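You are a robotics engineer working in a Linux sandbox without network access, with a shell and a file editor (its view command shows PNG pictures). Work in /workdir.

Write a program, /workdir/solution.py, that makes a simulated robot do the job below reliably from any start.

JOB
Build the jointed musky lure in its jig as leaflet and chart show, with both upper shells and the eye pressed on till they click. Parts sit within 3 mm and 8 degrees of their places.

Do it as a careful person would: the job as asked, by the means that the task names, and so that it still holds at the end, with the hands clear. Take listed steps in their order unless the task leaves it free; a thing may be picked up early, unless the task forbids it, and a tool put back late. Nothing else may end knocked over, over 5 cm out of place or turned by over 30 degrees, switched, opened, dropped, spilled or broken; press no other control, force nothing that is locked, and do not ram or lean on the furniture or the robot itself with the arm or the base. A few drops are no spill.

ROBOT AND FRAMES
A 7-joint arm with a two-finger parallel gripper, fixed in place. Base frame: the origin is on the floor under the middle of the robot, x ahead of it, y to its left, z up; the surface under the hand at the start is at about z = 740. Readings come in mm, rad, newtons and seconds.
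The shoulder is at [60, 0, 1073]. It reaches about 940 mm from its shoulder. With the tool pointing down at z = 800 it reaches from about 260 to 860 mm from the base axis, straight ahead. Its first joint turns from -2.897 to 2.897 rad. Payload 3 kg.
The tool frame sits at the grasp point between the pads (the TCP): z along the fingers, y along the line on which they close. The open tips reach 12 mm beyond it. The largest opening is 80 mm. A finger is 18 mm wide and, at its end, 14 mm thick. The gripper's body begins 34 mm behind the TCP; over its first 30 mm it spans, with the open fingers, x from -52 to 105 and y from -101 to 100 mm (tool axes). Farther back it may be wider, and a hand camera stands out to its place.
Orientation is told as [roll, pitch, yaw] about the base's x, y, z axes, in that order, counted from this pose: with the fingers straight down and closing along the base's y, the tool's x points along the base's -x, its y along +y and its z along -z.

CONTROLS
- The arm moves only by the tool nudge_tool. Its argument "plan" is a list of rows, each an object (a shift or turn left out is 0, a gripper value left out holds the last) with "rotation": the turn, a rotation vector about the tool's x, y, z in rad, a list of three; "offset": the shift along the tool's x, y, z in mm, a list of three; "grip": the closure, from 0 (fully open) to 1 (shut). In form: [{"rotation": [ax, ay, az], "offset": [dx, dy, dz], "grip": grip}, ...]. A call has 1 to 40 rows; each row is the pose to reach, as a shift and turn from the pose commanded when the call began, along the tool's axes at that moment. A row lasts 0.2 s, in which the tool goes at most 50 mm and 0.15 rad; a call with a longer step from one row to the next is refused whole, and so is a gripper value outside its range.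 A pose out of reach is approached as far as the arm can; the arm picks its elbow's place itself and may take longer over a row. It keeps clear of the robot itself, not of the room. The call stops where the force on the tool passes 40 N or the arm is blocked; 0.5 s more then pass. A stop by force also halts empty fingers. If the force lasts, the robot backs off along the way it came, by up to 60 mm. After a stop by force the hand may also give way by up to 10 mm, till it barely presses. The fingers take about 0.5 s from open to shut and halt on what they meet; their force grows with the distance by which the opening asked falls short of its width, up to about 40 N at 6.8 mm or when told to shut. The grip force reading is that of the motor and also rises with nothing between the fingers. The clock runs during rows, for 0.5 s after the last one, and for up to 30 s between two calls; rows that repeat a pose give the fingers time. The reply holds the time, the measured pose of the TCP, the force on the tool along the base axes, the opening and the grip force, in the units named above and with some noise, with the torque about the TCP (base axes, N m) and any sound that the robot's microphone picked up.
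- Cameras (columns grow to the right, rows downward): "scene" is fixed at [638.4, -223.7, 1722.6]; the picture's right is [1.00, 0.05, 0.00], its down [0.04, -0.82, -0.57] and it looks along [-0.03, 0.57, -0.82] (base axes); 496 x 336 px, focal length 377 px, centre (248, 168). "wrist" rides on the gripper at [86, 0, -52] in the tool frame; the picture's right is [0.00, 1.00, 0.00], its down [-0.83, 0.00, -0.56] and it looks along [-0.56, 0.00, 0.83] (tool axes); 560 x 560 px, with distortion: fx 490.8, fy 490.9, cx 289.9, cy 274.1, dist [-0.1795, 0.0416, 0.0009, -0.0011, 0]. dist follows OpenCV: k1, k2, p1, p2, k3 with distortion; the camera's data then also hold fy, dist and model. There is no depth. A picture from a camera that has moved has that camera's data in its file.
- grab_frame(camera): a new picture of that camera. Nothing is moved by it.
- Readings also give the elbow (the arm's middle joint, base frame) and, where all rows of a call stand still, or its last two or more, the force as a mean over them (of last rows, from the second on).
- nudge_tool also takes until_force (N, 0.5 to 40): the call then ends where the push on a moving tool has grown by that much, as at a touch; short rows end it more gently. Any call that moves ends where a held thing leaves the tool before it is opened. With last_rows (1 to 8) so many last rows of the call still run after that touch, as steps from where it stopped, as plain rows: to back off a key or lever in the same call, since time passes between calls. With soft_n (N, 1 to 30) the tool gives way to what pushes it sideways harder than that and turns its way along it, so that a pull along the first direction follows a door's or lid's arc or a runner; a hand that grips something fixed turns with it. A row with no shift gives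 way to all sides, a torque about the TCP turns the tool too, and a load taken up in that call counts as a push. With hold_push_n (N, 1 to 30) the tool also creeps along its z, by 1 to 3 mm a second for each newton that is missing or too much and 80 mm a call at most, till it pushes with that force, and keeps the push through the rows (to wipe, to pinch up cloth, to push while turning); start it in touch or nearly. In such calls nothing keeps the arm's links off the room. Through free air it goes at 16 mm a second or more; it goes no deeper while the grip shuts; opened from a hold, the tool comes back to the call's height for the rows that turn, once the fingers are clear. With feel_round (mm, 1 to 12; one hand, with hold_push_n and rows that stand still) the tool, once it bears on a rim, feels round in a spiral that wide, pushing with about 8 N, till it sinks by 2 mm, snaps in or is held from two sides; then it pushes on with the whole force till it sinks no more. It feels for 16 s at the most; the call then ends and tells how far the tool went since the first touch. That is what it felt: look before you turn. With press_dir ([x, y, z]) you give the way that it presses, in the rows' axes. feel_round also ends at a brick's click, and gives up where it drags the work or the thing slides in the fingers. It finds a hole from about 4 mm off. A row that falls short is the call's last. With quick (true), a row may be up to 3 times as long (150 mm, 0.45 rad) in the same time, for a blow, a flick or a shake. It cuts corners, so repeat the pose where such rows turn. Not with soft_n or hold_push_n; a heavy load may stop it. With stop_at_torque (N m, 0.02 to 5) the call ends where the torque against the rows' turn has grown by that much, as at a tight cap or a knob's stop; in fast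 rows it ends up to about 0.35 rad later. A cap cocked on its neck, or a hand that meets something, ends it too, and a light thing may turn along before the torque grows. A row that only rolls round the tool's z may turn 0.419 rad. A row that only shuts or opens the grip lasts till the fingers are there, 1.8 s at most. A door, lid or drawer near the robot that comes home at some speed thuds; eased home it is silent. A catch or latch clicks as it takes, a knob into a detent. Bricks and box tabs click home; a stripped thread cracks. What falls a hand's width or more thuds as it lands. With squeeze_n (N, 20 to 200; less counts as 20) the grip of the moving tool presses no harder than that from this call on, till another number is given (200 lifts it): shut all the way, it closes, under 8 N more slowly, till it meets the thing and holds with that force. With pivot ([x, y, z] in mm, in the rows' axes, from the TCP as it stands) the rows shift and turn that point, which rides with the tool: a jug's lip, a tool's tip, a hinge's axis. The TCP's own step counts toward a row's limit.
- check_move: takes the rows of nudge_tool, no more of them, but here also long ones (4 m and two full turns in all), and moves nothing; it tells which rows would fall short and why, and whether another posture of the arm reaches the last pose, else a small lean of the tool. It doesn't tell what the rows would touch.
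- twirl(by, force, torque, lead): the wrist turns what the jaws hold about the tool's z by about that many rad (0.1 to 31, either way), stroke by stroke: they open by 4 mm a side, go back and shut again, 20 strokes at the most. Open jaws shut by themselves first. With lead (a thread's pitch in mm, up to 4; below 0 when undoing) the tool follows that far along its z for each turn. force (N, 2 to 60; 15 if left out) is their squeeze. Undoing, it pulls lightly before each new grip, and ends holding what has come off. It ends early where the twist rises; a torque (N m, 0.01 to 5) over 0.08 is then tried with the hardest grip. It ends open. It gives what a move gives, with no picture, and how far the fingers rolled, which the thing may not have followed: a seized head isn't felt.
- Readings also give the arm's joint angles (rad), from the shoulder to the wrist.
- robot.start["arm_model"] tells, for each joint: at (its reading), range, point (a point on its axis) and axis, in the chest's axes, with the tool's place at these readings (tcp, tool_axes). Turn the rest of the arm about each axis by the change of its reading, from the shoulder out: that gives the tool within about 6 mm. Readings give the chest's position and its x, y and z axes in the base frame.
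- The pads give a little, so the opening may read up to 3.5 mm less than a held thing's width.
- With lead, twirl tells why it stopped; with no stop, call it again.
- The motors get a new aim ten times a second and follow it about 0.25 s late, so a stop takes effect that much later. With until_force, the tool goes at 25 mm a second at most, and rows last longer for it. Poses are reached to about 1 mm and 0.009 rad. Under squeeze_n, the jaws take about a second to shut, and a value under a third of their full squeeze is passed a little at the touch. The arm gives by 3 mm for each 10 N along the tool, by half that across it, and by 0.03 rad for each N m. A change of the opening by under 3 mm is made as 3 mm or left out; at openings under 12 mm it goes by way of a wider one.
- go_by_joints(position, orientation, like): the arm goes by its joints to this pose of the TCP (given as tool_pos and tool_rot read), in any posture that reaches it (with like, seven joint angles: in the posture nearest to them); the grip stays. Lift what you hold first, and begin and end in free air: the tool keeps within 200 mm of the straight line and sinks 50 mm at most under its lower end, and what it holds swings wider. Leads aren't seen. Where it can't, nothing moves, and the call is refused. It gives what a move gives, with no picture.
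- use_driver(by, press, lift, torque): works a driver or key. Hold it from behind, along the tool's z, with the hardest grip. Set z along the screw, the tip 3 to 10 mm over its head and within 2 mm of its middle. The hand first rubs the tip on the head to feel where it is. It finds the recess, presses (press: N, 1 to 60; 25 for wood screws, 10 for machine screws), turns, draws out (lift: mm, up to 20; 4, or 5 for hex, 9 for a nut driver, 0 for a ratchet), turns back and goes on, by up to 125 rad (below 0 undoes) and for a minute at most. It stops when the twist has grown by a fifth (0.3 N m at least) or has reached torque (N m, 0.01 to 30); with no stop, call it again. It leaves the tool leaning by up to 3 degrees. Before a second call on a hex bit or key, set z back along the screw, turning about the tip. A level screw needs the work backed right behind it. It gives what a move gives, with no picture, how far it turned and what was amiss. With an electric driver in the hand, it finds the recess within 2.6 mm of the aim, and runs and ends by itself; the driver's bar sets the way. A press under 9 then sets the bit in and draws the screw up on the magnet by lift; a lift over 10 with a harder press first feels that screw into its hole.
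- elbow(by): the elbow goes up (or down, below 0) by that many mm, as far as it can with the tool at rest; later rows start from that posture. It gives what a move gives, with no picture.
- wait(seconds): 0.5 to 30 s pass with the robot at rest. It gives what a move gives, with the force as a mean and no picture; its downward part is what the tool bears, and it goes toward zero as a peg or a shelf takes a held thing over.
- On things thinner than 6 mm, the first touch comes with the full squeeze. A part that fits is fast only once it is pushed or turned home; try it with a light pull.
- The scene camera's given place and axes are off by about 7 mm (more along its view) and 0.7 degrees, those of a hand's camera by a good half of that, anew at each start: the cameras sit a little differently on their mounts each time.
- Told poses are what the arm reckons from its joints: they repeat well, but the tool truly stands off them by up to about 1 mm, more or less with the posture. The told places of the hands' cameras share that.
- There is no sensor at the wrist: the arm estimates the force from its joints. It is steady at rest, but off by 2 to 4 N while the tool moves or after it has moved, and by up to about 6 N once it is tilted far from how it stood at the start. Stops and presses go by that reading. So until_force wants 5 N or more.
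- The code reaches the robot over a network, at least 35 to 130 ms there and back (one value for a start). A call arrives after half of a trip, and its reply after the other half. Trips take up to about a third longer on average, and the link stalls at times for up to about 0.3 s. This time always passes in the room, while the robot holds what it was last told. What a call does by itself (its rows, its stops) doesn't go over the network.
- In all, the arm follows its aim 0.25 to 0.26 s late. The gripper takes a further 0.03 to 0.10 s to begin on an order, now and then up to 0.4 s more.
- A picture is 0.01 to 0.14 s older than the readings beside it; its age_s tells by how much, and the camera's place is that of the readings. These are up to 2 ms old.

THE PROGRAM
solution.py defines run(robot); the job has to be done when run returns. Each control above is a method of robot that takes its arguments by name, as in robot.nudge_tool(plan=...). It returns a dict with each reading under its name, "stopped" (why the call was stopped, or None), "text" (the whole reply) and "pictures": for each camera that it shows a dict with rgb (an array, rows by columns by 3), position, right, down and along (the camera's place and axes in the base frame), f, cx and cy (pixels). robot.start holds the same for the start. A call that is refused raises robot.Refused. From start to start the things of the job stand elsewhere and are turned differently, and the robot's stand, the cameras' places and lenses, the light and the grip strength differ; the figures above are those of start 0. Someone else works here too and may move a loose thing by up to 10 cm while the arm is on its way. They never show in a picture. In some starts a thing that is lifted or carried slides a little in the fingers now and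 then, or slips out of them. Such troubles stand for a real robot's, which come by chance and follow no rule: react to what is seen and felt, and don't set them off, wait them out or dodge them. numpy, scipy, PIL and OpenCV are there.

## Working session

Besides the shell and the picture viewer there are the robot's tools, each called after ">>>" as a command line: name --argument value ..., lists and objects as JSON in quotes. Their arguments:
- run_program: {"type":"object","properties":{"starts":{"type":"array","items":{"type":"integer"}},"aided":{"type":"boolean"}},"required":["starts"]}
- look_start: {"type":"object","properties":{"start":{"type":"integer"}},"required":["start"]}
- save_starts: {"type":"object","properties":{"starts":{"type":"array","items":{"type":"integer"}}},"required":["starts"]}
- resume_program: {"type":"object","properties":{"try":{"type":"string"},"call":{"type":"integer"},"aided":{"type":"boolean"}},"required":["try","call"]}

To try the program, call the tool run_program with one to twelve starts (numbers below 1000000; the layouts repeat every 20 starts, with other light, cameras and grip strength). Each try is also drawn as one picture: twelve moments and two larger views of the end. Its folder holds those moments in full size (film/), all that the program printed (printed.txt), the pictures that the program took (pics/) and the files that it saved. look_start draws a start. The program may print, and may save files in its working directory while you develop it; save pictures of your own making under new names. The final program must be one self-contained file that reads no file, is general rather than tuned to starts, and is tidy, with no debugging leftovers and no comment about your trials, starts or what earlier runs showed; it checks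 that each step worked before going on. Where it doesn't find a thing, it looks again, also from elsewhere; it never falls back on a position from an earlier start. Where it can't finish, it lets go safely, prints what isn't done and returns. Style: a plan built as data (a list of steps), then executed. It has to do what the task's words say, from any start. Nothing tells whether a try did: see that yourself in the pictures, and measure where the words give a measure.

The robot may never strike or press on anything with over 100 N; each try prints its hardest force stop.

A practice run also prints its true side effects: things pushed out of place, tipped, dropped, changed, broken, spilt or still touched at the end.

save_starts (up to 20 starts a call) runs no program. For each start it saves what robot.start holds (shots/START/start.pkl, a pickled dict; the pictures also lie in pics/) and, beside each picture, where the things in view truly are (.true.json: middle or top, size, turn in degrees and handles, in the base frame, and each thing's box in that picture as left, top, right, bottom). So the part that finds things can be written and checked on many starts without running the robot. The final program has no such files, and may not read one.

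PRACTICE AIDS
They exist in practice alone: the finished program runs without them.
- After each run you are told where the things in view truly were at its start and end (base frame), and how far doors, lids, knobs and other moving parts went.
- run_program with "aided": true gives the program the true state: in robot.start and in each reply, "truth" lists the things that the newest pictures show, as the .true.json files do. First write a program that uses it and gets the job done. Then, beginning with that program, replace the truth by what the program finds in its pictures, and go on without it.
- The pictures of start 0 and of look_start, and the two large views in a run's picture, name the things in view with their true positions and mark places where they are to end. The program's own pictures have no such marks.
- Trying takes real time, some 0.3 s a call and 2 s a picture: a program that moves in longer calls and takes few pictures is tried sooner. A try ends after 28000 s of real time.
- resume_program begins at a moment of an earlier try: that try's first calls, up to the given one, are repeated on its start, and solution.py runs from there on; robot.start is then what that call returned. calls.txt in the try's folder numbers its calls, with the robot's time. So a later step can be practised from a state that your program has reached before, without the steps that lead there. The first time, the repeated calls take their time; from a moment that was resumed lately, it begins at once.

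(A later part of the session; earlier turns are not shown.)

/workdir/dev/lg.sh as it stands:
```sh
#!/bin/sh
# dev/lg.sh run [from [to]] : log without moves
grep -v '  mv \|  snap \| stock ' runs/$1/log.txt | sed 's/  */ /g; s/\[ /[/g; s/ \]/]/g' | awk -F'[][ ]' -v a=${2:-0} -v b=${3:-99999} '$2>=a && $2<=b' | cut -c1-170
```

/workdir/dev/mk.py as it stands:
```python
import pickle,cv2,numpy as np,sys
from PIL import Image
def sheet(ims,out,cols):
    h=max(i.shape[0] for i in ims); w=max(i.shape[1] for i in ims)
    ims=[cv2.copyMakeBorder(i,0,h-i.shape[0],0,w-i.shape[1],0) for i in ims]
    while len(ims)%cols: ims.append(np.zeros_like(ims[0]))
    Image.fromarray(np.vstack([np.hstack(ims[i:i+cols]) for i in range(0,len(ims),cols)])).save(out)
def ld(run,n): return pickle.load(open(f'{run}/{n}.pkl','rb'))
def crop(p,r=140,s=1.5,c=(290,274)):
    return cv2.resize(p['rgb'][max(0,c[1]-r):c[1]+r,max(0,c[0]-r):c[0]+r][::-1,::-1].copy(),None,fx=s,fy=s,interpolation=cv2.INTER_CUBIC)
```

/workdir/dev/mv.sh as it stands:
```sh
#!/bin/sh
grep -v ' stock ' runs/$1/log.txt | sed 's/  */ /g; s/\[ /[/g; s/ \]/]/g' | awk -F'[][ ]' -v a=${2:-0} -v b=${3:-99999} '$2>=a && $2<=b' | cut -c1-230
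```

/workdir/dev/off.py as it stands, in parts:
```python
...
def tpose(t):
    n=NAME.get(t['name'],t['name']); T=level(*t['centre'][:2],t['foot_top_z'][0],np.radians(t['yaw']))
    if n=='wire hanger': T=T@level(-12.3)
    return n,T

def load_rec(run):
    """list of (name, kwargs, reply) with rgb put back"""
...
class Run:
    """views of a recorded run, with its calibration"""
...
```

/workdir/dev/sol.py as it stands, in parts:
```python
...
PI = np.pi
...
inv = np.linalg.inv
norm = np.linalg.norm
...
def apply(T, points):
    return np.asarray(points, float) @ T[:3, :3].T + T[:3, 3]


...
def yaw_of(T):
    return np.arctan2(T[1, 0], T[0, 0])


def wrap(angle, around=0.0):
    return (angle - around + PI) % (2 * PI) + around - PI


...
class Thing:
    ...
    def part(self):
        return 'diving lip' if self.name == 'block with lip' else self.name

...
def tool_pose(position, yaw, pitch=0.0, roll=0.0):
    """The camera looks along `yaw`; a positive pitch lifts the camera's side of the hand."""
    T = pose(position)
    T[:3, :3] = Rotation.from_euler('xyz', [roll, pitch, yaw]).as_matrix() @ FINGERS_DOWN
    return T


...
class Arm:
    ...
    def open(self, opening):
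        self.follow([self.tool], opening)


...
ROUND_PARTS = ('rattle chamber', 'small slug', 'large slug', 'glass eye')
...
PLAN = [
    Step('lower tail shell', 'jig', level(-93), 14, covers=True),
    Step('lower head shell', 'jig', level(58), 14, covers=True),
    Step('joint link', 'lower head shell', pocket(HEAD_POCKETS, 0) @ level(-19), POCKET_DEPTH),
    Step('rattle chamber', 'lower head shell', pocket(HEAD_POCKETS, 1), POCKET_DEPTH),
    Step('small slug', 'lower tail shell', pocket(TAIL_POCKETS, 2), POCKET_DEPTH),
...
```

```bash
cd /workdir && dev/lg.sh 012_start1 213 230; echo; dev/mv.sh 012_start16 214 236
```

```text
[213 323s] check wire hanger 0.63 [2.21 0.83] 0.12 | true [1.8 0.5] dz -0.0 dyaw 3 tilt 0
[213 323s] refit lower head shell 0.79 [0.8 0.28] 0.42 | true [0.1 0.1] dz -0.0 dyaw -0 tilt 0
[213 323s] ===== diving lip
[213 323s] choose block with lip [610.48 524.38] cost 0.37 direct True open 20.0 [0. 0. -30.69]
[215 327s] look block with lip 0.42 moved [0.8 1.16] -0.53 | true [1.3 -0.5] dz -0.0 dyaw -0 tilt 0
[215 327s] choose block with lip [611.29 525.53] cost 0.37 direct True open 20.0 [0. 0. -31.25]
[217 331s] look block with lip 0.59 moved [-0.14 0.04] 0.09 | true [1.1 -0.4] dz -0.0 dyaw -0 tilt 0
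[221 335s] shut 3.3 4.0 0.87 [-1.04 0.19 -0.88] -0.39 | true [0.5 -0.2] dz -0.0 dyaw 0 tilt 0
[224 339s] in hand 0.85 0.87 [-0.08 -0.09 0.] -0.24 | true [0.9 0.5] dz 0.0 dyaw -1 tilt 0
[224 339s] refit lower head shell 0.81 [-0.18 -0.16] 0.07 | true [-0.1 -0.1] dz -0.0 dyaw -0 tilt 0
[226 343s] proud 7.76
[227 351s] proud after feeling -0.04
[230 353s] check diving lip 0.76 [-0.76 -1.86] 0.16 | true [-0.7 -2.1] dz -0.0 dyaw -0 tilt 0
[230 353s] ===== upper tail shell
[230 353s] choose upper tail shell [798.31 334.72] cost 4.12 direct False open 62.62 [0. -15. 61.83]

[214 354s] snap [0.1 -0.1 0.2]
[214 354s] check wire hanger 0.64 [0.24 0.68] 0.15 | true [0.4 -0.1] dz -0.0 dyaw 0 tilt 0
[214 354s] refit lower head shell 0.75 [-0.26 1.05] 0.09 | true [1.6 -0.6] dz -0.0 dyaw 0 tilt 0
[214 354s] ===== diving lip
[214 354s] choose block with lip [682.99 428.69] cost 0.25 direct True open 20.0 [0. 0. -7.16]
[215 358s] mv [683.3 428.1 840.2] err [0.3 -0.6 0.2] F [0.0, 0.0, 1.0] w 79.7 q -0.24 -1.55
[216 358s] snap [0.3 -0.1 -0.1]
[216 358s] look block with lip 0.49 moved [1.29 0.58] 0.02 | true [2.3 -0.7] dz -0.0 dyaw 0 tilt 0
[216 358s] choose block with lip [684.28 429.27] cost 0.25 direct True open 20.0 [0. 0. -7.12]
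[217 362s] mv [677.6 426.4 836.] err [-0.4 0.4 0.] F [0.2, 0.4, 2.1] w 35.9 q -0.48 -0.1
[218 362s] snap [-0.1 -0. 0.2]
[218 362s] look block with lip 0.63 moved [-0.34 0.06] 0.04 | true [1.9 -0.7] dz -0.0 dyaw 0 tilt 0
[219 363s] mv [677.8 425.6 811.9] err [0.1 -0.5 -1.1] F [0.8, -1.0, 1.7] w 19.9 q -0.46 -0.1
[220 365s] mv [678.1 427.1 781.1] err [0.4 1. 0.1] F [-0.7, -1.3, 1.5] w 19.9 q -0.47 -0.11
[221 366s] mv [678.1 427. 781.6] err [0. -0.1 0.5] F [-1.2, -1.8, 2.0] w 3.1 q -0.47 -0.11
[222 366s] snap [0.1 -0.1 -0.1]
[222 366s] shut 3.1 4.0 0.72 [0.43 -1.14 0.64] -1.94 | true [2.6 -0.8] dz -0.0 dyaw -1 tilt 1
[223 368s] mv [678.2 426.6 801.7] err [0. -0.3 0.2] F [-0.4, -0.4, 0.5] w 3.1 q -0.48 -0.1
[224 371s] mv [608.9 290.9 820.6] err [-0.1 0. 0.1] F [0.1, -1.2, 0.5] w 3.1 q -0.48 -0.63
[225 371s] snap [-0.1 -0.3 -0.1]
[225 371s] in hand 0.52 0.72 [-0.05 -0.37 -0.] -0.66 | true [3.3 -1.5] dz -0.0 dyaw -3 tilt 1
[225 371s] refit lower head shell 0.82 [0.39 -0.33] 0.25 | true [2. -0.9] dz -0.0 dyaw 0 tilt 0
[226 372s] mv [609.6 291.1 805.1] err [0.2 0.4 0.6] F [0.8, -1.8, 0.0] w 3.1 q -0.45 -0.66
[227 375s] mv [609.5 290.7 796.3] err [0.3 0.3 11.8] F [0.7, -0.4, 3.4] w 3.1 q -0.44 -0.67 stopped in row 8: the force on the tool changed by as much as was asked; the commanded pose now lies on the row's line, as far along as th
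[227 375s] proud 7.78
[228 380s] mv [610. 287.3 788.4] err [0.5 -3.4 -7.9] F [-1.8, -1.3, 0.5] w 3.2 q -0.43 -0.67 the tool went since the first touch: [0.6, -3.5, -7.5] stopped in row 2: it sank and bears again, or is held from two sides; the commande
[228 380s] proud after feeling -0.12
[229 381s] mv [610.1 287.5 788.5] err [0.1 0.2 0.1] F [0.5, -1.3, 2.4] w 12.2 q -0.42 -0.68
[230 383s] mv [610.7 287.1 843.1] err [0. -0. -0.4] F [0.2, 1.8, -0.1] w 12.2 q -0.47 -0.63
[231 383s] snap [0.1 -0.1 -0.2]
[232 385s] mv [531.1 251.7 895.7] err [0.1 0.2 0.7] F [-0.9, -1.7, 1.0] w 80.0 q -0.64 -0.2
[233 385s] snap [0. 0.3 -0.]
[233 385s] check diving lip 0.52 [-4.93 -2.52] 0.49 | true [-1. -1.6] dz -0.0 dyaw -2 tilt 5
[233 385s] TROUBLE the diving lip does not sit in its place
[234 387s] mv [530.2 251.8 920.2] err [-0.9 -0.2 -0.5] F [0.3, -1.5, -1.1] w 80.0 q -0.65 -0.18
[235 389s] mv [436.6 202. 950.3] err [0.3 0.7 0.3] F [1.0, -1.5, 1.2] w 80.0 q -0.7 0.02
[236 389s] snap [-0.1 -0.2 -0.2]
```

```bash
cd /workdir && cat runs/012_start2/printed.txt | tail -50 | cut -c1-250; python3 - <<'E'
import sys; sys.path.insert(0,'dev')
from off import *
r=Run('012_start2')
L=r.rec[257][2]
for t in L['truth']: print(t)
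E
```

```text
Trying again: the move was stopped.
Trying again: the diving lip has slid in the fingers.
The lure is built.
{'name': 'lower head shell', 'centre': [533.0, 423.0, 761.0], 'size': [180.0, 54.0, 18.0], 'yaw': -45.0, 'tilt': 0, 'foot_top_z': [752.0, 770.0]}
{'name': 'lower tail shell', 'centre': [426.0, 529.0, 761.0], 'size': [110.0, 41.0, 18.0], 'yaw': -44.0, 'tilt': 0, 'foot_top_z': [752.0, 770.0]}
{'name': 'wire hanger', 'centre': [590.0, 364.0, 771.0], 'size': [37.0, 12.0, 16.0], 'yaw': -52.0, 'tilt': 5, 'foot_top_z': [761.0, 780.0]}
{'name': 'wire hanger', 'centre': [391.0, 562.0, 769.0], 'size': [37.0, 12.0, 16.0], 'yaw': 137.0, 'tilt': 0, 'foot_top_z': [761.0, 777.0]}
{'name': 'wire hanger', 'centre': [528.0, 395.0, 769.0], 'size': [37.0, 12.0, 16.0], 'yaw': -133.0, 'tilt': 0, 'foot_top_z': [761.0, 777.0]}
{'name': 'joint link', 'centre': [467.0, 489.0, 769.0], 'size': [50.0, 12.0, 16.0], 'yaw': -46.0, 'tilt': 0, 'foot_top_z': [761.0, 777.0]}
{'name': 'large ballast slug', 'centre': [518.0, 428.0, 769.0], 'size': [20.0, 20.0, 16.0], 'yaw': 72.0, 'tilt': 0, 'foot_top_z': [761.0, 777.0]}
{'name': 'small ballast slug', 'centre': [433.0, 518.0, 769.0], 'size': [15.0, 15.0, 16.0], 'yaw': 61.0, 'tilt': 0, 'foot_top_z': [761.0, 777.0]}
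{'name': 'rattle chamber', 'centre': [504.0, 458.0, 769.0], 'size': [17.0, 17.0, 16.0], 'yaw': -35.0, 'tilt': 0, 'foot_top_z': [761.0, 777.0]}
{'name': 'diving lip', 'centre': [542.0, 369.0, 770.0], 'size': [4.0, 48.0, 36.0], 'yaw': -49.0, 'tilt': 0, 'foot_top_z': [752.0, 788.0]}
{'name': 'upper head shell', 'centre': [727.0, 195.0, 751.0], 'size': [180.0, 54.0, 22.0], 'yaw': -124.0, 'tilt': 0, 'foot_top_z': [740.0, 762.0]}
{'name': 'upper tail shell', 'centre': [518.0, 236.0, 749.0], 'size': [110.0, 41.0, 18.0], 'yaw': 68.0, 'tilt': 0, 'foot_top_z': [740.0, 758.0]}
{'name': 'glass eye', 'centre': [737.0, 88.0, 745.0], 'size': [15.0, 15.0, 11.0], 'yaw': 68.0, 'tilt': 0, 'foot_top_z': [740.0, 751.0]}
{'name': 'slotted block', 'centre': [686.0, 510.0, 747.0], 'size': [48.0, 48.0, 14.0], 'yaw': -61.0, 'tilt': 0, 'foot_top_z': [740.0, 754.0]}
{'name': 'lure chart', 'centre': [886.0, 536.0, 873.0], 'size': [420.0, 193.0, 265.0], 'yaw': -48.0, 'tilt': 0, 'foot_top_z': [740.0, 1005.0]}
```

```bash
cd /workdir && dev/lg.sh 012_start2 167 224 | grep -v '^\[[0-9]* [0-9]*s\] choose' | tail -12; echo; dev/mv.sh 012_start16 148 164
```

```text
[167 265s] ===== wire hanger
[169 268s] look wire hanger 0.65 moved [-0.6 -0.37] -1.74 | true [-0.3 -1.7] dz -0.0 dyaw 1 tilt 0
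[173 272s] shut 10.3 11.8 0.56 [0.12 0.18 -0.04] -0.97 | true [-0.6 -2.1] dz -0.0 dyaw -0 tilt 0
[175 275s] TROUBLE the move was stopped
[212 333s] look wire hanger 0.49 moved [0.88 0.09] 6.53 | true [0.8 1.] dz 1.0 dyaw 9 tilt 11
[216 337s] shut 10.3 11.8 0.48 [0.25 -0.82 1.98] 2.11 | true [2.7 2.2] dz 1.0 dyaw 10 tilt 14
[219 341s] in hand 0.51 0.48 [-0.01 -0.03 0.] 0.89 | true [4.7 1.] dz 1.0 dyaw 11 tilt 15
[219 341s] refit lower head shell 0.77 [0.84 0.02] 0.1 | true [0.7 -1.5] dz 0.0 dyaw -0 tilt 0
[221 345s] proud 0.15
[224 348s] check wire hanger 0.6 [0.51 -0.11] -2.32 | true [1.9 -0.3] dz 0.0 dyaw 7 tilt 5
[224 348s] refit lower head shell 0.8 [-0.36 -0.29] -0.54 | true [0.3 -1.8] dz 0.0 dyaw -1 tilt 0
[224 348s] ===== diving lip

[148 247s] snap [-0. 0.1 -0.5]
[148 247s] check wire hanger 0.64 [0.7 0.75] 0.81 | true [2.4 0.7] dz 0.0 dyaw -2 tilt 0
[148 247s] refit lower tail shell 0.84 [-0.12 0.06] -0.07 | true [1.6 -0.3] dz 0.0 dyaw 1 tilt 0
[148 247s] ===== wire hanger
[148 247s] choose wire hanger [498.68 568.35] cost 1.15 direct True open 27.8 [0. 0. 126.28]
[149 252s] mv [498.8 567.9 817.5] err [0.1 -0.4 -0.1] F [0.8, -1.2, 1.7] w 35.5 q -0.1 -2.26
[150 252s] snap [0.1 -0.1 -0.2]
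[150 252s] look wire hanger 0.65 moved [-0.17 0.8] -0.99 | true [0.8 0.4] dz -0.0 dyaw -2 tilt 0
[151 254s] mv [498.5 569.7 795.6] err [0. 0.6 1.] F [-1.8, -1.5, -0.2] w 27.5 q -0.1 -2.24
[152 256s] mv [498.3 568.7 762.3] err [-0.2 -0.4 -0.3] F [-1.3, -1.5, 0.1] w 27.5 q -0.09 -2.24
[153 257s] mv [498.5 568.8 762.8] err [0.2 0.1 0.5] F [-1.4, -0.7, 1.7] w 10.6 q -0.08 -2.24
[154 257s] snap [-0.1 0.2 -0.]
[154 257s] shut 10.6 11.8 0.68 [-0.29 -0.33 0.2] 1.52 | true [0.7 0.3] dz 1.0 dyaw -1 tilt 2
[155 258s] mv [497.8 568.6 781.9] err [-0.6 -0.4 -0.9] F [-1.5, -0.3, 0.8] w 10.6 q -0.1 -2.25
[156 261s] mv [487.2 462.6 812.6] err [-0.3 -0.2 -0.2] F [1.2, -1.4, 1.5] w 10.6 q -0.22 -1.91
[157 261s] snap [0.2 0. -0.3]
[157 261s] in hand 0.64 0.68 [0.05 0.05 -0.] -1.79 | true [1.4 0.6] dz 0.4 dyaw -2 tilt 3
[157 261s] refit lower tail shell 0.83 [-0.23 -0.31] -0.12 | true [1.4 -0.6] dz 0.0 dyaw 0 tilt 0
[158 262s] mv [487.4 462.7 796.8] err [0.1 0.2 -0.] F [-2.1, -1.3, -0.1] w 10.6 q -0.21 -1.93
[159 265s] mv [486.8 462.6 783.7] err [-0.4 0.2 3.9] F [-0.7, -2.1, 2.7] w 10.5 q -0.2 -1.93 stopped in row 9: the force on the tool changed by as much as was asked; the commanded pose now lies on the row's line, as far along as t
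[159 265s] proud -0.11
[160 266s] mv [486.8 462.5 783.6] err [0. -0.1 -0.1] F [0.3, -3.5, 1.0] w 19.5 q -0.19 -1.94
[161 268s] mv [487.5 462.3 838.9] err [0.3 -0.1 0.3] F [0.1, 0.8, -1.2] w 19.5 q -0.21 -1.92
[162 268s] snap [-0. 0.3 -0.2]
[163 272s] mv [422.4 392.9 895.2] err [-0.1 -0.2 0.2] F [-0.6, -0.8, 1.4] w 79.7 q -0.65 -0.2
[164 272s] snap [-0. 0.3 -0.2]
[164 272s] check wire hanger 0.53 [-1.06 -2.61] 3.13 | true [0.7 -1.9] dz 9.0 dyaw -2 tilt 20
[164 272s] refit lower tail shell 0.82 [-0.22 0.65] 0.29 | true [1.1 0.] dz 0.0 dyaw -0 tilt 0
[164 272s] ===== wire hanger
[164 272s] choose wire hanger [646.23 577.93] cost 2.09 direct False open 28.0 [-0. -15. -7.81]
```

```bash
cd /workdir && cat > dev/rel.py <<'E'
"""truth of built parts relative to their seats, from the newest truth of each in an aided run: python3 dev/rel.py RUN [call]"""
import sys; sys.path.insert(0,'/workdir/dev')
from off import *
def rel(truth):
    T={}
    for t in truth: T.setdefault(tpose(t)[0],[]).append(t)
    out=[]
    for st in PLAN[2:]:
        h='lower head shell' if 'head' in st.holder else st.holder
        if st.holder not in T or st.part not in T: continue
        H=tpose(T[st.holder][0])[1]; P=H@st.seat
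        c=apply(P,[12.3 if st.part=='wire hanger' else 0,0,0])
        t=min(T[st.part],key=lambda t:norm(c[:2]-t['centre'][:2]))
        d=(np.array(t['centre'][:2])-c[:2])@P[:2,:2]
        if norm(d)>15: continue
        dy=0 if st.part in ROUND_PARTS else (t['yaw']-np.degrees(yaw_of(P))+90)%180-90
        out.append(f"{st.part.split()[-1][:4]}({d[0]:.0f},{d[1]:.0f},z{t['centre'][2]:.0f}"+(f",y{dy:.0f}" if abs(dy)>=1 else '')+(f",T{t['tilt']}" if t['tilt'] else '')+')')
    return ' '.join(out)
if __name__=='__main__':
    rec=load_rec('/workdir/runs/'+sys.argv[1])
    idx=[int(a) for a in sys.argv[2:]] or [max(i for i,r in enumerate(rec) if r[2].get('truth'))]
    for i in idx: print(i,rel(rec[i][2]['truth']))
E
python3 dev/rel.py 012_start0 193 227 271; python3 dev/rel.py 012_start0;  python3 dev/rel.py 012_start1 230; python3 dev/rel.py 012_start1; python3 dev/rel.py 012_start2 257 272 287;  python3 dev/rel.py 012_start2; python3 dev/rel.py 012_start16 164 233
```

```text
193 link(-1,1,z769) cham(-1,-1,z773,T26) slug(-1,1,z769) slug(1,1,z769) hang(-1,1,z769,y1) hang(0,0,z769,y2) hang(1,0,z769,y-3) lip(-1,-0,z770)
227 link(0,1,z769,y-3) cham(-0,-1,z773,T26) slug(0,0,z769) slug(1,1,z769) hang(-1,1,z769,y1) hang(0,2,z769,y2) lip(-1,-0,z770) shel(0,0,z779,y1)
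271 link(0,-1,z769,y1) cham(-1,1,z769) slug(0,0,z769) slug(1,1,z769) hang(-1,2,z769,y1) hang(1,1,z769,y2) hang(-1,0,z769,y1) lip(-1,-6,z770,y1) shel(0,0,z779,y1) shel(0,0,z781)
288 link(0,-1,z769) cham(-0,1,z769) slug(0,0,z769) slug(1,1,z769) hang(-1,2,z769,y1) hang(1,1,z769,y2) hang(-1,1,z769,y1) lip(0,-7,z770,y1) shel(0,0,z779,y1) shel(0,0,z781)
230 link(-0,2,z769,y-3) cham(-0,0,z769) slug(-0,0,z769) hang(-0,1,z769,y1) hang(-1,0,z769) hang(-0,1,z769) hang(1,-1,z769,y-4) lip(-0,-0,z770)
293 link(0,1,z769,y-2) cham(-1,-0,z769) slug(-1,1,z769) hang(0,1,z769,y-1) hang(0,0,z769) hang(0,-1,z769) hang(-0,-0,z769) lip(0,-7,z770,y2) shel(0,0,z779) shel(0,0,z781) eye(-0,1,z793)
257 link(-0,-0,z769,y-1) cham(-0,-1,z769) slug(-1,-0,z769) slug(-0,-0,z769) hang(-0,1,z769,y1) hang(0,0,z769,y2) hang(-0,-1,z771,y-7,T5) lip(-2,1,z770,y-4)
272 link(-0,-0,z769) cham(-0,-1,z769) slug(-1,1,z769) slug(-0,-0,z769) hang(-0,0,z769,y1) hang(-1,0,z769,y3) hang(0,0,z769,y2) hang(-0,-1,z771,y-7,T5) lip(-2,1,z770,y-4) shel(0,0,z779)
287 link(0,1,z769) cham(1,-1,z769) slug(-1,1,z769) slug(-0,-0,z769) hang(0,1,z769,y1) hang(-1,0,z769,y3) hang(0,2,z769,y2) hang(1,-1,z769,y-2) lip(-1,0,z770,y-4) shel(0,0,z779) shel(0,0,z781)
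304 link(-0,-0,z769,y-1) cham(1,1,z769) slug(-1,1,z769) slug(-0,-0,z769) hang(-0,1,z769,y2) hang(-0,-0,z769,y3) hang(-1,1,z769,y4) hang(0,1,z769,y-3) lip(-1,0,z770,y-4) shel(0,0,z779,y1) shel(0,0,z781) eye(0,0,z793)
164 link(-1,1,z769,y-2) cham(-0,-1,z769) slug(0,0,z769) slug(1,1,z769) hang(-1,1,z769,y1) hang(1,1,z766,y5,T20)
233 link(0,-1,z769,y-1) cham(1,-1,z769) slug(-1,1,z769) slug(1,-0,z769) hang(0,0,z769,y1) hang(0,1,z769,y1) lip(0,-2,z770,y3,T5)
```

```bash
cd /workdir && cat > dev/hist.py <<'E'
"""history of a thing's true pose: python3 dev/hist.py RUN name [from to]"""
import sys; sys.path.insert(0,'/workdir/dev')
from off import *
rec=load_rec('/workdir/runs/'+sys.argv[1]); last=None
a,b=(int(sys.argv[3]),int(sys.argv[4])) if len(sys.argv)>3 else (0,9999)
for i,(n,k,L) in enumerate(rec):
    if not a<=i<=b: continue
    c=[(t['centre'],t['yaw'],t['tilt']) for t in L.get('truth') or [] if sys.argv[2] in t['name']]
    if c and c!=last: print(i,n,c); last=c
E
python3 dev/hist.py 012_start0 rattle 79 300; python3 dev/hist.py 012_start0 lip 190 300;  python3 dev/hist.py 012_start1 lip 228 300; dev/mv.sh 012_start0 227 271 | cut -c1-200 | tail -42
```

```text
79 grab_frame [([571.0, 518.0, 748.0], -151.0, 0)]
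84 nudge_tool [([570.0, 518.0, 748.0], -151.0, 0)]
85 grab_frame [([571.0, 518.0, 748.0], -151.0, 0)]
86 nudge_tool [([571.0, 518.0, 768.0], -151.0, 0)]
87 nudge_tool [([539.0, 424.0, 799.0], -136.0, 0)]
89 nudge_tool [([540.0, 423.0, 781.0], -136.0, 0)]
90 nudge_tool [([539.0, 423.0, 769.0], -136.0, 0)]
91 nudge_tool [([538.0, 423.0, 769.0], -136.0, 0)]
118 nudge_tool [([538.0, 423.0, 769.0], -137.0, 0)]
119 nudge_tool [([538.0, 422.0, 770.0], -116.0, 2)]
120 nudge_tool [([537.0, 422.0, 773.0], -116.0, 26)]
174 nudge_tool [([537.0, 422.0, 773.0], -115.0, 26)]
221 nudge_tool [([538.0, 422.0, 773.0], -115.0, 26)]
263 nudge_tool [([540.0, 422.0, 769.0], -110.0, 0)]
264 nudge_tool [([540.0, 421.0, 769.0], -109.0, 0)]
265 nudge_tool [([540.0, 423.0, 771.0], -103.0, 4)]
270 nudge_tool [([540.0, 424.0, 769.0], -103.0, 0)]
283 nudge_tool [([540.0, 424.0, 770.0], -103.0, 1)]
284 nudge_tool [([540.0, 424.0, 769.0], -103.0, 0)]
190 nudge_tool [([576.0, 331.0, 770.0], -45.0, 0)]
263 nudge_tool [([576.0, 331.0, 770.0], -46.0, 0)]
264 nudge_tool [([576.0, 330.0, 770.0], -46.0, 0)]
265 nudge_tool [([573.0, 327.0, 770.0], -44.0, 0)]
228 nudge_tool [([543.0, 366.0, 770.0], -44.0, 0)]
254 nudge_tool [([543.0, 366.0, 770.0], -43.0, 0)]
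268 nudge_tool [([541.0, 365.0, 770.0], -45.0, 0)]
269 nudge_tool [([537.0, 361.0, 770.0], -44.0, 0)]
287 nudge_tool [([538.0, 362.0, 770.0], -44.0, 4)]
288 nudge_tool [([537.0, 361.0, 770.0], -43.0, 0)]
[242 368s] mv [867.7 106.5 756.] err [0.6 -0.1 0.6] F [0.0, 1.2, 1.3] w 76.0 q -0.01 -0.88
[243 370s] mv [867.7 106.2 756.1] err [0. -0.3 0.1] F [0.1, 1.2, 1.4] w 53.0 q -0.01 -0.88
[244 370s] snap [0. 0. 0.3]
[244 370s] shut 53.0 53.98 0.88 [0.07 0.38 0.75] 0.03 | true [-0.4 1.1] dz -0.0 dyaw -0 tilt 0
[245 371s] mv [867.6 106.1 775.6] err [-0.1 -0.1 -0.8] F [0.5, 1.7, 1.0] w 53.0 q -0.01 -0.88
[246 376s] mv [560.7 393. 816.] err [-0.5 -0.8 1.6] F [-0.5, 2.9, -1.0] w 53.0 q 0.33 -1.73
[247 376s] snap [-0.4 0.3 0.2]
[247 376s] in hand 0.38 0.88 [-2.19 -2.17 0.39] -1.69 | true [-1.4 4.6] dz 4.7 dyaw -2 tilt 1
[247 376s] TROUBLE the upper head shell has slid in the fingers
[248 377s] mv [560.1 393.4 840.9] err [-0.2 0.1 -0.3] F [-0.7, 0.0, 0.5] w 53.0 q 0.34 -1.73
[249 381s] mv [421.1 315.3 775.6] err [0.4 -1. -0.8] F [1.4, 0.7, 1.1] w 53.0 q 0.4 -1.75
[250 383s] mv [420.9 316.7 759.9] err [0.2 0.4 6.5] F [1.3, 2.3, 1.0] w 53.0 q 0.37 -1.73 stopped in row 8: the force on the tool changed by as much as was asked; the commanded pose now lies on the ro
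[251 384s] mv [420.9 316.7 759.9] err [0. 0. 0.] F [1.3, 2.2, 1.4] w 62.0 q 0.37 -1.73
[252 385s] mv [427. 309.5 813.8] err [0.1 -0.2 -0.3] F [1.5, 2.4, -1.3] w 62.0 q 0.46 -1.77
[252 385s] choose upper head shell [426.09 310.45] cost 0.38 direct True open 75.98 [0. 0. 93.54]
[253 387s] mv [419.7 318.2 809.7] err [0.7 0.7 0.2] F [0.6, 0.3, 0.3] w 76.0 q 0.26 -1.47
[254 387s] snap [-0.6 -0. 0.1]
[254 387s] look upper head shell 0.77 moved [-0.19 0.63] 0.01 | true [-1.1 1.1] dz -0.0 dyaw 0 tilt 0
[255 388s] mv [419.3 317.3 786.4] err [0.5 -0.9 -0.1] F [2.3, 0.1, 3.0] w 76.0 q 0.22 -1.43
[256 390s] mv [418.7 318.3 754.6] err [-0.1 0.1 0.1] F [-1.5, 1.3, 1.7] w 76.0 q 0.18 -1.4
[257 392s] mv [418.6 318.4 754.8] err [-0.1 0.1 0.2] F [0.5, 0.5, 0.2] w 53.0 q 0.18 -1.4
[258 392s] snap [-0.4 0.2 0.2]
[258 392s] shut 53.0 53.98 0.78 [0.54 0.35 0.27] -0.06 | true [-0.3 0.7] dz -0.0 dyaw -0 tilt 0
[259 393s] mv [418.6 318.5 774.6] err [0.4 -0.1 -0.4] F [1.3, 0.1, -0.6] w 53.0 q 0.22 -1.42
[260 396s] mv [559.1 396. 813.3] err [-0. 0.1 0.3] F [-0.4, 1.6, 1.9] w 53.0 q 0.23 -1.54
[261 396s] snap [-0.5 0.3 0.5]
[261 396s] in hand 0.82 0.78 [-0.02 -0.13 0.01] -0.12 | true [-0.7 0.4] dz 0.8 dyaw -0 tilt 0
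[262 398s] mv [558.7 396.1 796.2] err [-0.4 0.3 -0.8] F [0.4, 0.4, 0.1] w 53.0 q 0.23 -1.54
[263 400s] mv [560.2 396. 789.4] err [0.8 0.6 8.4] F [1.8, 2.2, 1.5] w 53.0 q 0.23 -1.53 stopped in row 8: the force on the tool changed by as much as was asked; the commanded pose now lies on the row
[263 400s] proud 4.38
[264 417s] mv [560.1 394.9 785.9] err [-0.1 -1.1 -3.5] F [0.6, -1.4, 11.6] w 53.0 q 0.24 -1.52 the tool went since the first touch: [-0.6, -0.6, -0.1]
[264 417s] proud after feeling 0.88
[265 419s] mv [560. 394.9 786.2] err [-0.1 0. 0.3] F [1.1, 1.7, 0.6] w 62.0 q 0.24 -1.53
[266 420s] mv [558.8 394.8 835.7] err [-1.7 0.2 -5.5] F [2.1, 1.0, 1.3] w 62.0 q 0.28 -1.54
[267 420s] snap [0. 0.2 0.7]
[267 420s] check upper head shell 0.56 [-0.52 -0.14] -0.13 | true [-1.8 0.9] dz 0.0 dyaw -0 tilt 3
[268 422s] mv [567. 387.3 824.5] err [0.9 -0.6 -0.5] F [1.5, 1.6, 1.7] w 0.0 q 0.26 -1.54
[269 423s] mv [566.1 388.7 803.9] err [-0. 0.8 -0.1] F [-0.8, 1.9, 1.4] w 0.0 q 0.25 -1.53
[270 426s] mv [566.3 389.1 800.6] err [0.2 1.2 16.6] F [-1.0, 0.5, 2.8] w 0.0 q 0.25 -1.53 heard: snap stopped in row 12: the force on the tool changed by as much as was asked; the commanded pose now 
[271 427s] mv [565.4 387.1 824.4] err [-0.7 -0.8 -0.6] F [1.1, 1.2, -0.3] w 0.0 q 0.27 -1.54
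[271 427s] ===== glass eye
[271 427s] choose glass eye [692.78 294.49] cost 0.24 direct True open 30.84 [0. 0. 110.04]
```

```bash
cd /workdir && dev/mv.sh 012_start0 116 121 | cut -c1-200; python3 - <<'E'
import sys; sys.path.insert(0,'dev')
from off import *
def rel(run,calls,name,near=None):
    r=Run(run)
    for i in calls:
        L=r.rec[i][2]; roll,pitch,yaw=L['tool_rot']; T=tool_pose(np.array(L['tool_pos'])+r.bias,yaw,pitch,roll)
        ts=[t for t in L['truth'] if name in t['name']]
        t=min(ts,key=lambda t:norm(np.array(t['centre'])-T[:3,3]))
        P=tpose(t)[1]
        print(run,i,r.rec[i][1].get('plan',[{}])[0].get('grip'),'w',L['gripper_width'],'part in tool',(inv(T)@P)[:3,3],'yaw in tool',np.degrees(yaw_of(inv(T)@P)),t['centre'],t['yaw'],t['tilt'], np.degrees([roll,pitch]))
rel('012_start0',[117,118,119,120],'rattle')
rel('012_start16',[153,155,158,159,160,161,163],'hanger')
E
dev/mv.sh 012_start1 264 275 | cut -c1-200
```

```text
[116 183s] snap [-0.1 0.1 -0.]
[116 183s] in hand 0.69 0.62 [-0.1 -0.05 0.02] 0.0 | true [-0.5 1.3] dz -0.1 dyaw 142 tilt 0
[116 183s] refit lower head shell 0.79 [1.05 -0.37] 0.03 | true [0.5 1.1] dz -0.0 dyaw 0 tilt 0
[117 185s] mv [551.5 392.7 796.7] err [0.2 -0.1 0.8] F [1.9, 0.6, 1.5] w 18.0 q -0.39 0.52
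[118 187s] mv [551.5 393.4 783.9] err [0.4 0.5 5.] F [1.6, -1.2, 1.1] w 18.0 q -0.38 0.48 stopped in row 9: the force on the tool changed by as much as was asked; the commanded pose now lies on the ro
[118 187s] proud 1.04
[119 188s] mv [552. 392.2 784.4] err [0.5 -1.2 0.5] F [3.8, -1.3, 2.5] w 27.0 q -0.38 0.49
[120 190s] mv [541.8 392.5 837.6] err [-1. 0.6 -1.] F [1.0, 1.3, 1.1] w 27.0 q -0.45 0.53
[121 190s] snap [0.5 0.2 0.]
[121 190s] check large slug 0.71 [0.32 0.63] -0.0 | true [0.9 1.6] dz -0.0 dyaw 142 tilt 0
[121 190s] refit lower head shell 0.7 [-0.23 -0.18] -0.35 | true [0.3 0.9] dz -0.0 dyaw -0 tilt 0
[121 190s] ===== wire hanger
[121 190s] choose wire hanger [437.64 308.78] cost 0.2 direct True open 27.8 [0. 0. 63.47]
012_start0 117 None w 18.0 part in tool [19.39 30.25 32.94] yaw in tool -44.30053926691503 [538.0, 423.0, 769.0] -136.0 0 [ 0.17 -9.91]
012_start0 118 None w 18.0 part in tool [16.71 29.7  20.56] yaw in tool -42.677256667526414 [538.0, 423.0, 769.0] -137.0 0 [ 0.23 -9.4 ]
012_start0 119 0.6625 w 27.0 part in tool [17.57 29.78 20.9 ] yaw in tool -64.02510060531723 [538.0, 422.0, 770.0] -116.0 2 [ 0.29 -9.63]
012_start0 120 None w 27.0 part in tool [16.97 29.19 73.96] yaw in tool -63.790192388180095 [537.0, 422.0, 773.0] -116.0 26 [ 0.29 -9.51]
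012_start16 153 1.0 w 10.6 part in tool [-1.17 -0.07 23.81] yaw in tool 102.7313201556837 [494.0, 557.0, 748.0] -105.0 2 [ 0.17 -0.4 ]
012_start16 155 None w 10.6 part in tool [-1.43 -0.31 23.91] yaw in tool 102.73128840675925 [493.0, 557.0, 767.0] -105.0 2 [ 0.29 -0.52]
012_start16 158 None w 10.6 part in tool [-1.72  0.75 23.81] yaw in tool 102.42715918958349 [477.0, 454.0, 782.0] -133.0 2 [ 0.11 -0.4 ]
012_start16 159 None w 10.5 part in tool [-1.26  0.32 22.71] yaw in tool 102.42726858498845 [477.0, 454.0, 769.0] -133.0 1 [ 0.23 -0.4 ]
012_start16 160 0.755 w 19.5 part in tool [-1.38  0.95 31.61] yaw in tool 99.88560085615237 [477.0, 453.0, 766.0] -130.0 20 [ 0.17 -0.4 ]
012_start16 161 None w 19.5 part in tool [-1.7   0.97 86.92] yaw in tool 99.88560085615237 [477.0, 453.0, 766.0] -130.0 20 [ 0.17 -0.4 ]
012_start16 163 0.0 w 79.7 part in tool [-131.82    1.16  108.92] yaw in tool -2.8002262096059636 [477.0, 453.0, 766.0] -130.0 20 [ 0.  17.3]
[264 409s] mv [525.8 428.6 813.8] err [0.5 -0.4 0.8] F [-1.0, -0.7, -1.1] w 53.3 q 0.54 -1.29
[265 409s] snap [0.1 0.1 0.2]
[265 409s] in hand 0.64 0.62 [-0.01 -0.19 0.01] -0.2 | true [1.7 0.8] dz 1.0 dyaw -1 tilt 1
[266 411s] mv [525. 429.1 796.8] err [-0.1 0.3 -0.2] F [-0.7, 0.1, 0.4] w 53.3 q 0.53 -1.29
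[267 413s] mv [525.6 428.6 789.4] err [0.4 0.1 8.4] F [-0.8, 0.5, -0.3] w 53.3 q 0.52 -1.28 stopped in row 9: the force on the tool changed by as much as was asked; the commanded pose now lies on the 
[267 413s] proud 4.39
[268 431s] mv [524.9 427.3 786.5] err [-0.7 -1.3 -2.9] F [11.7, 12.3, 3.2] w 53.3 q 0.5 -1.25 the tool went since the first touch: [-0.6, -1.5, -0.1]
[268 431s] proud after feeling 1.49
[269 432s] mv [525.3 428.1 786.3] err [0.4 0.8 -0.2] F [0.5, 0.6, -1.3] w 62.2 q 0.5 -1.25
[270 434s] mv [520.9 423.8 836.8] err [-4.2 -4.3 -4.5] F [0.4, 1.4, -2.0] w 62.2 q 0.56 -1.29
[271 434s] snap [-0.1 0.1 -0.1]
[271 434s] check upper head shell 0.52 [-0.08 0.26] -1.21 | true [-0.2 0.2] dz -0.0 dyaw -1 tilt 4
[272 436s] mv [533.2 421.7 824.8] err [0.4 -0.4 -0.2] F [0.1, -0.2, 0.1] w 0.0 q 0.54 -1.3
[273 437s] mv [533.2 422.5 804.3] err [0.4 0.4 0.3] F [0.0, 0.0, -0.4] w 0.0 q 0.52 -1.29
[274 440s] mv [533.3 422.7 800.9] err [0.5 0.6 16.9] F [-0.2, 0.0, 2.1] w 0.0 q 0.51 -1.28 heard: snap stopped in row 12: the force on the tool changed by as much as was asked; the commanded pose now 
[275 441s] mv [532.2 421.1 824.5] err [-0.6 -1. -0.5] F [0.1, 0.9, -2.6] w 0.0 q 0.54 -1.3
[275 441s] ===== glass eye
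[275 441s] choose glass eye [577.23 241.38] cost 0.04 direct True open 30.84 [0. 0. 34.98]
```

```bash
cd /workdir && python3 - <<'E'
import sys,re; sys.path.insert(0,'dev')
from off import *
for run in ['011_start3','012_start0','012_start1','012_start2']:
    rec=load_rec('runs/'+run); part=None
    for line in open(f'runs/{run}/log.txt'):
        if '=====' in line: part=line.split('===== ')[1].strip()
        if part and 'upper' in part and ' proud ' in line and 'after' not in line:
            i=int(line[1:].split()[0]); print(run,part,line.strip())
            for j in range(i-1,i+9):
                L=rec[j][2]; t=[t for t in L.get('truth') or [] if t['name']==part]
                if t and rec[j][0]!='grab_frame': print('    ',j,list(rec[j][1].keys())[1:],t[0]['centre'],t[0]['yaw'],t[0]['tilt'],t[0]['foot_top_z'],L['tool_pos'][2],L['ft_force'],L.get('heard',''))
E
```

```text
011_start3 upper tail shell [557 890s] proud 2.82
     556 ['until_force'] [462.0, 493.0, 790.0] -46.0 0 [781.0, 799.0] 794.5 [1.9, 0.0, -0.3] 
     557 ['until_force'] [462.0, 494.0, 783.0] -46.0 4 [770.0, 796.0] 786.3 [1.4, -0.9, 1.2] 
     558 [] [462.0, 494.0, 780.0] -45.0 0 [771.0, 789.0] 785.8 [1.8, -1.5, -0.5] 
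     559 [] [461.0, 493.0, 780.0] -45.0 0 [771.0, 789.0] 841.1 [1.1, -0.4, -2.1] 
     561 [] [461.0, 493.0, 780.0] -45.0 0 [771.0, 789.0] 824.2 [1.8, -1.2, -1.0] 
     562 ['until_force'] [461.0, 493.0, 780.0] -45.0 0 [771.0, 789.0] 803.3 [1.8, -2.3, -1.2] 
     563 ['until_force'] [462.0, 494.0, 779.0] -45.0 1 [769.0, 788.0] 800.3 [0.4, -1.5, 1.8] snap
     564 [] [462.0, 494.0, 779.0] -45.0 0 [770.0, 788.0] 824.1 [0.9, -0.6, -0.3] 
     565 [] [462.0, 494.0, 779.0] -45.0 0 [770.0, 788.0] 807.3 [-0.2, -1.7, 0.2] 
011_start3 upper head shell [666 1062s] proud 7.06
     665 ['until_force'] [568.0, 389.0, 793.0] -45.0 0 [782.0, 805.0] 797.0 [1.0, -1.5, -1.1] 
     666 ['until_force'] [567.0, 389.0, 788.0] -45.0 0 [777.0, 800.0] 792.0 [1.1, -0.8, -0.9] 
     667 ['hold_push_n', 'feel_round', 'press_dir'] [569.0, 387.0, 783.0] -45.0 0 [771.0, 794.0] 786.5 [0.9, -1.7, -0.2] 
     668 [] [568.0, 386.0, 784.0] -45.0 3 [771.0, 797.0] 786.5 [1.6, -1.6, -0.7] 
     669 [] [568.0, 386.0, 784.0] -45.0 3 [771.0, 797.0] 840.9 [-0.1, -0.4, -1.6] 
     671 [] [568.0, 386.0, 784.0] -45.0 3 [771.0, 797.0] 824.7 [0.8, -0.9, -1.2] 
     672 ['until_force'] [568.0, 386.0, 784.0] -45.0 3 [771.0, 797.0] 803.4 [0.4, -1.5, -1.1] 
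     673 ['until_force'] [569.0, 387.0, 783.0] -45.0 0 [771.0, 794.0] 801.9 [-1.2, -2.4, 1.7] 
     674 ['until_force'] [568.0, 387.0, 781.0] -45.0 0 [770.0, 792.0] 800.2 [1.6, -1.9, 0.4] snap
012_start0 upper tail shell [220 335s] proud 0.86
     219 ['until_force'] [461.0, 494.0, 791.0] -45.0 1 [782.0, 801.0] 797.3 [1.1, 0.7, 1.5] 
     220 ['until_force'] [460.0, 494.0, 780.0] -46.0 0 [771.0, 789.0] 786.2 [1.4, -0.3, 4.0] 
     221 [] [461.0, 494.0, 780.0] -44.0 0 [771.0, 789.0] 786.2 [1.2, -0.3, 1.8] 
     222 [] [461.0, 494.0, 780.0] -44.0 0 [771.0, 789.0] 841.1 [0.8, 0.7, -1.8] 
     224 [] [461.0, 494.0, 780.0] -44.0 0 [771.0, 789.0] 825.1 [1.5, -0.1, 1.1] 
     225 ['until_force'] [461.0, 494.0, 780.0] -44.0 0 [771.0, 789.0] 803.7 [1.3, 3.0, 1.3] 
     226 ['until_force'] [461.0, 494.0, 779.0] -44.0 0 [770.0, 788.0] 800.6 [2.4, 0.1, 3.5] snap
     227 [] [461.0, 494.0, 779.0] -44.0 0 [770.0, 788.0] 824.5 [-0.9, 2.1, 1.0] 
     228 [] [461.0, 494.0, 779.0] -44.0 0 [770.0, 788.0] 808.8 [2.3, 1.5, -0.1] 
012_start0 upper head shell [263 400s] proud 4.38
     262 ['until_force'] [567.0, 387.0, 792.0] -44.0 0 [781.0, 804.0] 796.3 [0.4, 0.4, 0.1] 
     263 ['until_force'] [568.0, 387.0, 786.0] -45.0 1 [773.0, 799.0] 789.5 [1.8, 2.2, 1.5] 
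     264 ['hold_push_n', 'feel_round', 'press_dir'] [568.0, 386.0, 782.0] -45.0 0 [771.0, 793.0] 786.0 [0.6, -1.4, 11.6] 
     265 [] [568.0, 387.0, 783.0] -45.0 3 [770.0, 796.0] 786.3 [1.1, 1.7, 0.6] 
     266 [] [568.0, 387.0, 783.0] -45.0 3 [770.0, 796.0] 835.8 [2.1, 1.0, 1.3] 
     268 [] [568.0, 387.0, 783.0] -45.0 3 [770.0, 796.0] 824.6 [1.5, 1.6, 1.7] 
     269 ['until_force'] [568.0, 387.0, 783.0] -45.0 3 [770.0, 796.0] 804.0 [-0.8, 1.9, 1.4] 
     270 ['until_force'] [568.0, 387.0, 781.0] -45.0 0 [770.0, 792.0] 800.7 [-1.0, 0.5, 2.8] snap
     271 [] [568.0, 387.0, 781.0] -45.0 0 [770.0, 792.0] 824.5 [1.1, 1.2, -0.3] 
012_start1 upper tail shell [252 387s] proud 3.02
     251 ['until_force'] [426.0, 528.0, 791.0] -44.0 1 [781.0, 800.0] 796.3 [-0.7, 0.5, 0.7] 
     252 ['until_force'] [427.0, 529.0, 783.0] -44.0 3 [771.0, 795.0] 787.7 [0.0, 1.5, -1.8] 
     253 ['hold_push_n', 'feel_round', 'press_dir'] [425.0, 529.0, 779.0] -44.0 1 [770.0, 789.0] 784.7 [1.6, 1.0, -0.8] snap
     254 [] [426.0, 529.0, 779.0] -45.0 0 [770.0, 788.0] 784.7 [0.4, 1.1, -1.7] 
     255 [] [426.0, 529.0, 779.0] -45.0 0 [770.0, 788.0] 839.4 [0.3, 0.7, -2.1] 
     257 [] [426.0, 529.0, 779.0] -45.0 0 [770.0, 788.0] 809.6 [0.8, 0.6, -1.2] 
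     259 [] [426.0, 529.0, 779.0] -45.0 0 [770.0, 788.0] 785.6 [-0.4, -0.1, 0.1] 
     260 ['until_force'] [426.0, 529.0, 779.0] -45.0 0 [770.0, 788.0] 754.3 [0.1, 1.8, 0.7] 
012_start1 upper head shell [267 413s] proud 4.39
     266 ['until_force'] [531.0, 422.0, 793.0] -44.0 0 [781.0, 805.0] 796.6 [-0.7, 0.1, 0.4] 
     267 ['until_force'] [532.0, 421.0, 785.0] -44.0 2 [770.0, 799.0] 789.2 [-0.8, 0.5, -0.3] 
     268 ['hold_push_n', 'feel_round', 'press_dir'] [531.0, 420.0, 782.0] -45.0 1 [771.0, 794.0] 786.3 [11.7, 12.3, 3.2] 
     269 [] [532.0, 421.0, 783.0] -46.0 5 [770.0, 797.0] 786.1 [0.5, 0.6, -1.3] 
     270 [] [533.0, 422.0, 783.0] -45.0 4 [770.0, 796.0] 836.6 [0.4, 1.4, -2.0] 
     272 [] [533.0, 422.0, 783.0] -45.0 4 [770.0, 796.0] 824.6 [0.1, -0.2, 0.1] 
     273 ['until_force'] [533.0, 422.0, 783.0] -45.0 4 [770.0, 796.0] 804.1 [0.0, 0.0, -0.4] 
     274 ['until_force'] [533.0, 422.0, 781.0] -45.0 0 [770.0, 792.0] 800.7 [-0.2, 0.0, 2.1] snap
     275 [] [533.0, 422.0, 781.0] -45.0 0 [770.0, 792.0] 824.3 [0.1, 0.9, -2.6] 
012_start2 upper tail shell [268 423s] proud 3.1
     267 ['until_force'] [426.0, 529.0, 791.0] -45.0 0 [782.0, 800.0] 797.3 [0.5, 0.6, 1.1] 
     268 ['until_force'] [426.0, 531.0, 783.0] -45.0 4 [770.0, 797.0] 788.9 [0.2, -0.2, 2.6] 
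     269 ['hold_push_n', 'feel_round', 'press_dir'] [425.0, 529.0, 779.0] -45.0 0 [770.0, 788.0] 785.5 [1.5, -0.2, 1.9] snap
     270 [] [425.0, 529.0, 779.0] -45.0 0 [770.0, 788.0] 785.4 [1.6, 0.3, 1.1] 
     271 [] [425.0, 529.0, 779.0] -45.0 0 [770.0, 788.0] 840.3 [0.4, -0.3, -0.6] 
     273 [] [425.0, 529.0, 779.0] -45.0 0 [770.0, 788.0] 810.1 [-0.2, 0.9, -0.5] 
     275 [] [425.0, 529.0, 779.0] -45.0 0 [770.0, 788.0] 787.1 [1.2, -1.0, 0.7] 
     276 ['until_force'] [425.0, 529.0, 779.0] -45.0 0 [770.0, 788.0] 755.3 [0.2, 0.1, 1.5] 
012_start2 upper head shell [283 447s] proud 3.28
     282 ['until_force'] [533.0, 422.0, 793.0] -46.0 0 [782.0, 805.0] 797.4 [0.4, -1.3, 0.8] 
     283 ['until_force'] [532.0, 423.0, 785.0] -45.0 2 [770.0, 800.0] 788.6 [1.4, 0.2, 2.4] 
     284 ['hold_push_n', 'feel_round', 'press_dir'] [532.0, 423.0, 781.0] -45.0 0 [770.0, 792.0] 785.1 [0.3, -0.7, 2.1] snap
     285 [] [532.0, 423.0, 781.0] -45.0 0 [770.0, 792.0] 785.0 [0.9, -0.2, 1.3] 
     286 [] [532.0, 423.0, 781.0] -45.0 0 [770.0, 792.0] 839.8 [1.4, -0.4, -1.1] 
     288 [] [532.0, 423.0, 781.0] -45.0 0 [770.0, 792.0] 810.6 [0.8, 1.4, 1.1] 
     290 [] [532.0, 423.0, 781.0] -45.0 0 [770.0, 792.0] 787.0 [1.1, 0.2, 2.2] 
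     291 ['until_force'] [532.0, 423.0, 781.0] -45.0 0 [770.0, 792.0] 755.1 [0.9, 0.4, 2.4] 
```

```bash
cd /workdir && cat > dev/t18.py <<'E'
import sys,re; sys.path.insert(0,'/workdir/dev')
from off import *
for run in sys.argv[1:]:
    rec=load_rec('runs/'+run); part=None
    lines=open(f'runs/{run}/log.txt').read().split('\n')
    for line in lines:
        if '=====' in line: part=line.split('===== ')[1].strip()
        if part=='wire hanger' and ' shut ' in line:
            i=int(line[1:].split()[0]); out=[]
            for j in range(i-2,i+8):
                L=rec[j][2]
                if rec[j][0]!='nudge_tool': continue
                roll,pitch,yaw=L['tool_rot']; T=tool_pose(L['tool_pos'],yaw,pitch,roll)
                ts=[t for t in L.get('truth') or [] if 'hanger' in t['name']]
                if not ts: out.append('-'); continue
                t=min(ts,key=lambda t:norm(np.array(t['centre'])-T[:3,3]))
                if j==i-2: head=f"wire at {np.degrees(wrap(np.radians(t['yaw'])-yaw-PI)):4.0f} pitch {np.degrees(pitch):3.0f} tip {L['tool_pos'][2]-752:.1f}"
                out.append(f"{t['tilt']}")
            print(run,i,head,' '.join(out))
E
python3 dev/t18.py 011_start3 011_start0 011_start16 012_start0 012_start1 012_start2 012_start16
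```

```text
011_start3 443 wire at  103 pitch  -0 tip 10.3 0 0 0 0 0 0 1 0
011_start3 458 wire at  -88 pitch   0 tip 10.0 0 0 0 0 0 0 0 0
011_start3 472 wire at  -74 pitch   5 tip 9.7 0 2 2 11 11 0 11
011_start3 483 wire at   55 pitch  10 tip 10.7 12 14 14 14 14 13 6 6
011_start3 497 wire at   15 pitch  35 tip 3.9 0 0 0 0 0 0 0 0
011_start3 508 wire at   73 pitch   0 tip 9.5 1 3 3 1 1 1 1 0
011_start3 522 wire at   59 pitch  -0 tip 10.7 0 0 0 0 0 0 0 0
012_start0 127 wire at -104 pitch  -0 tip 10.9 0 0 0 1 1 0 0 0
012_start0 141 wire at  -90 pitch   0 tip 10.6 0 0 0 0 0 0 0 0
012_start0 155 wire at  -58 pitch   0 tip 11.1 0 0 0 0 0 0 0 0
012_start0 169 wire at   89 pitch -10 tip 11.5 0 0 0 0 0 0 0 0
012_start1 161 wire at -103 pitch  -0 tip 11.3 0 0 0 0 0 1 0 0
012_start1 175 wire at  -90 pitch  -0 tip 10.4 0 0 0 0 0 0 0 0
012_start1 189 wire at  -60 pitch  -0 tip 10.1 0 0 0 0 0 0 1 0
012_start1 205 wire at  104 pitch -10 tip 11.2 0 1 1 0 1 1 0 0
012_start2 131 wire at -104 pitch  -0 tip 11.7 0 0 0 0 1 1 0 0
012_start2 145 wire at  -87 pitch   0 tip 11.5 0 0 0 0 0 0 0 0
012_start2 159 wire at -103 pitch  -5 tip 11.8 0 0 0 1 0 1 4 4
012_start2 173 wire at  -16 pitch  -0 tip 10.9 0 0 0 11 11 11 4
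012_start2 216 wire at   97 pitch -10 tip 13.5 11 14 14 15 14 12 5 5
012_start16 139 wire at -103 pitch  -0 tip 10.4 0 0 0 0 0 0 1 0
012_start16 154 wire at -103 pitch   0 tip 9.7 3 2 2 3 2 1 20 20
012_start16 170 wire at    1 pitch -15 tip 3.1 0 0 0 0 0 0 0 0
012_start16 181 wire at  -58 pitch   0 tip 10.0 1 1 1 1 1 1 1 0
012_start16 195 wire at  165 pitch  25 tip 9.7 0 0 0 0 0 0 0 0
012_start16 206 wire at  -29 pitch   0 tip 9.5 0 0 0 0 0 0 0 0
```

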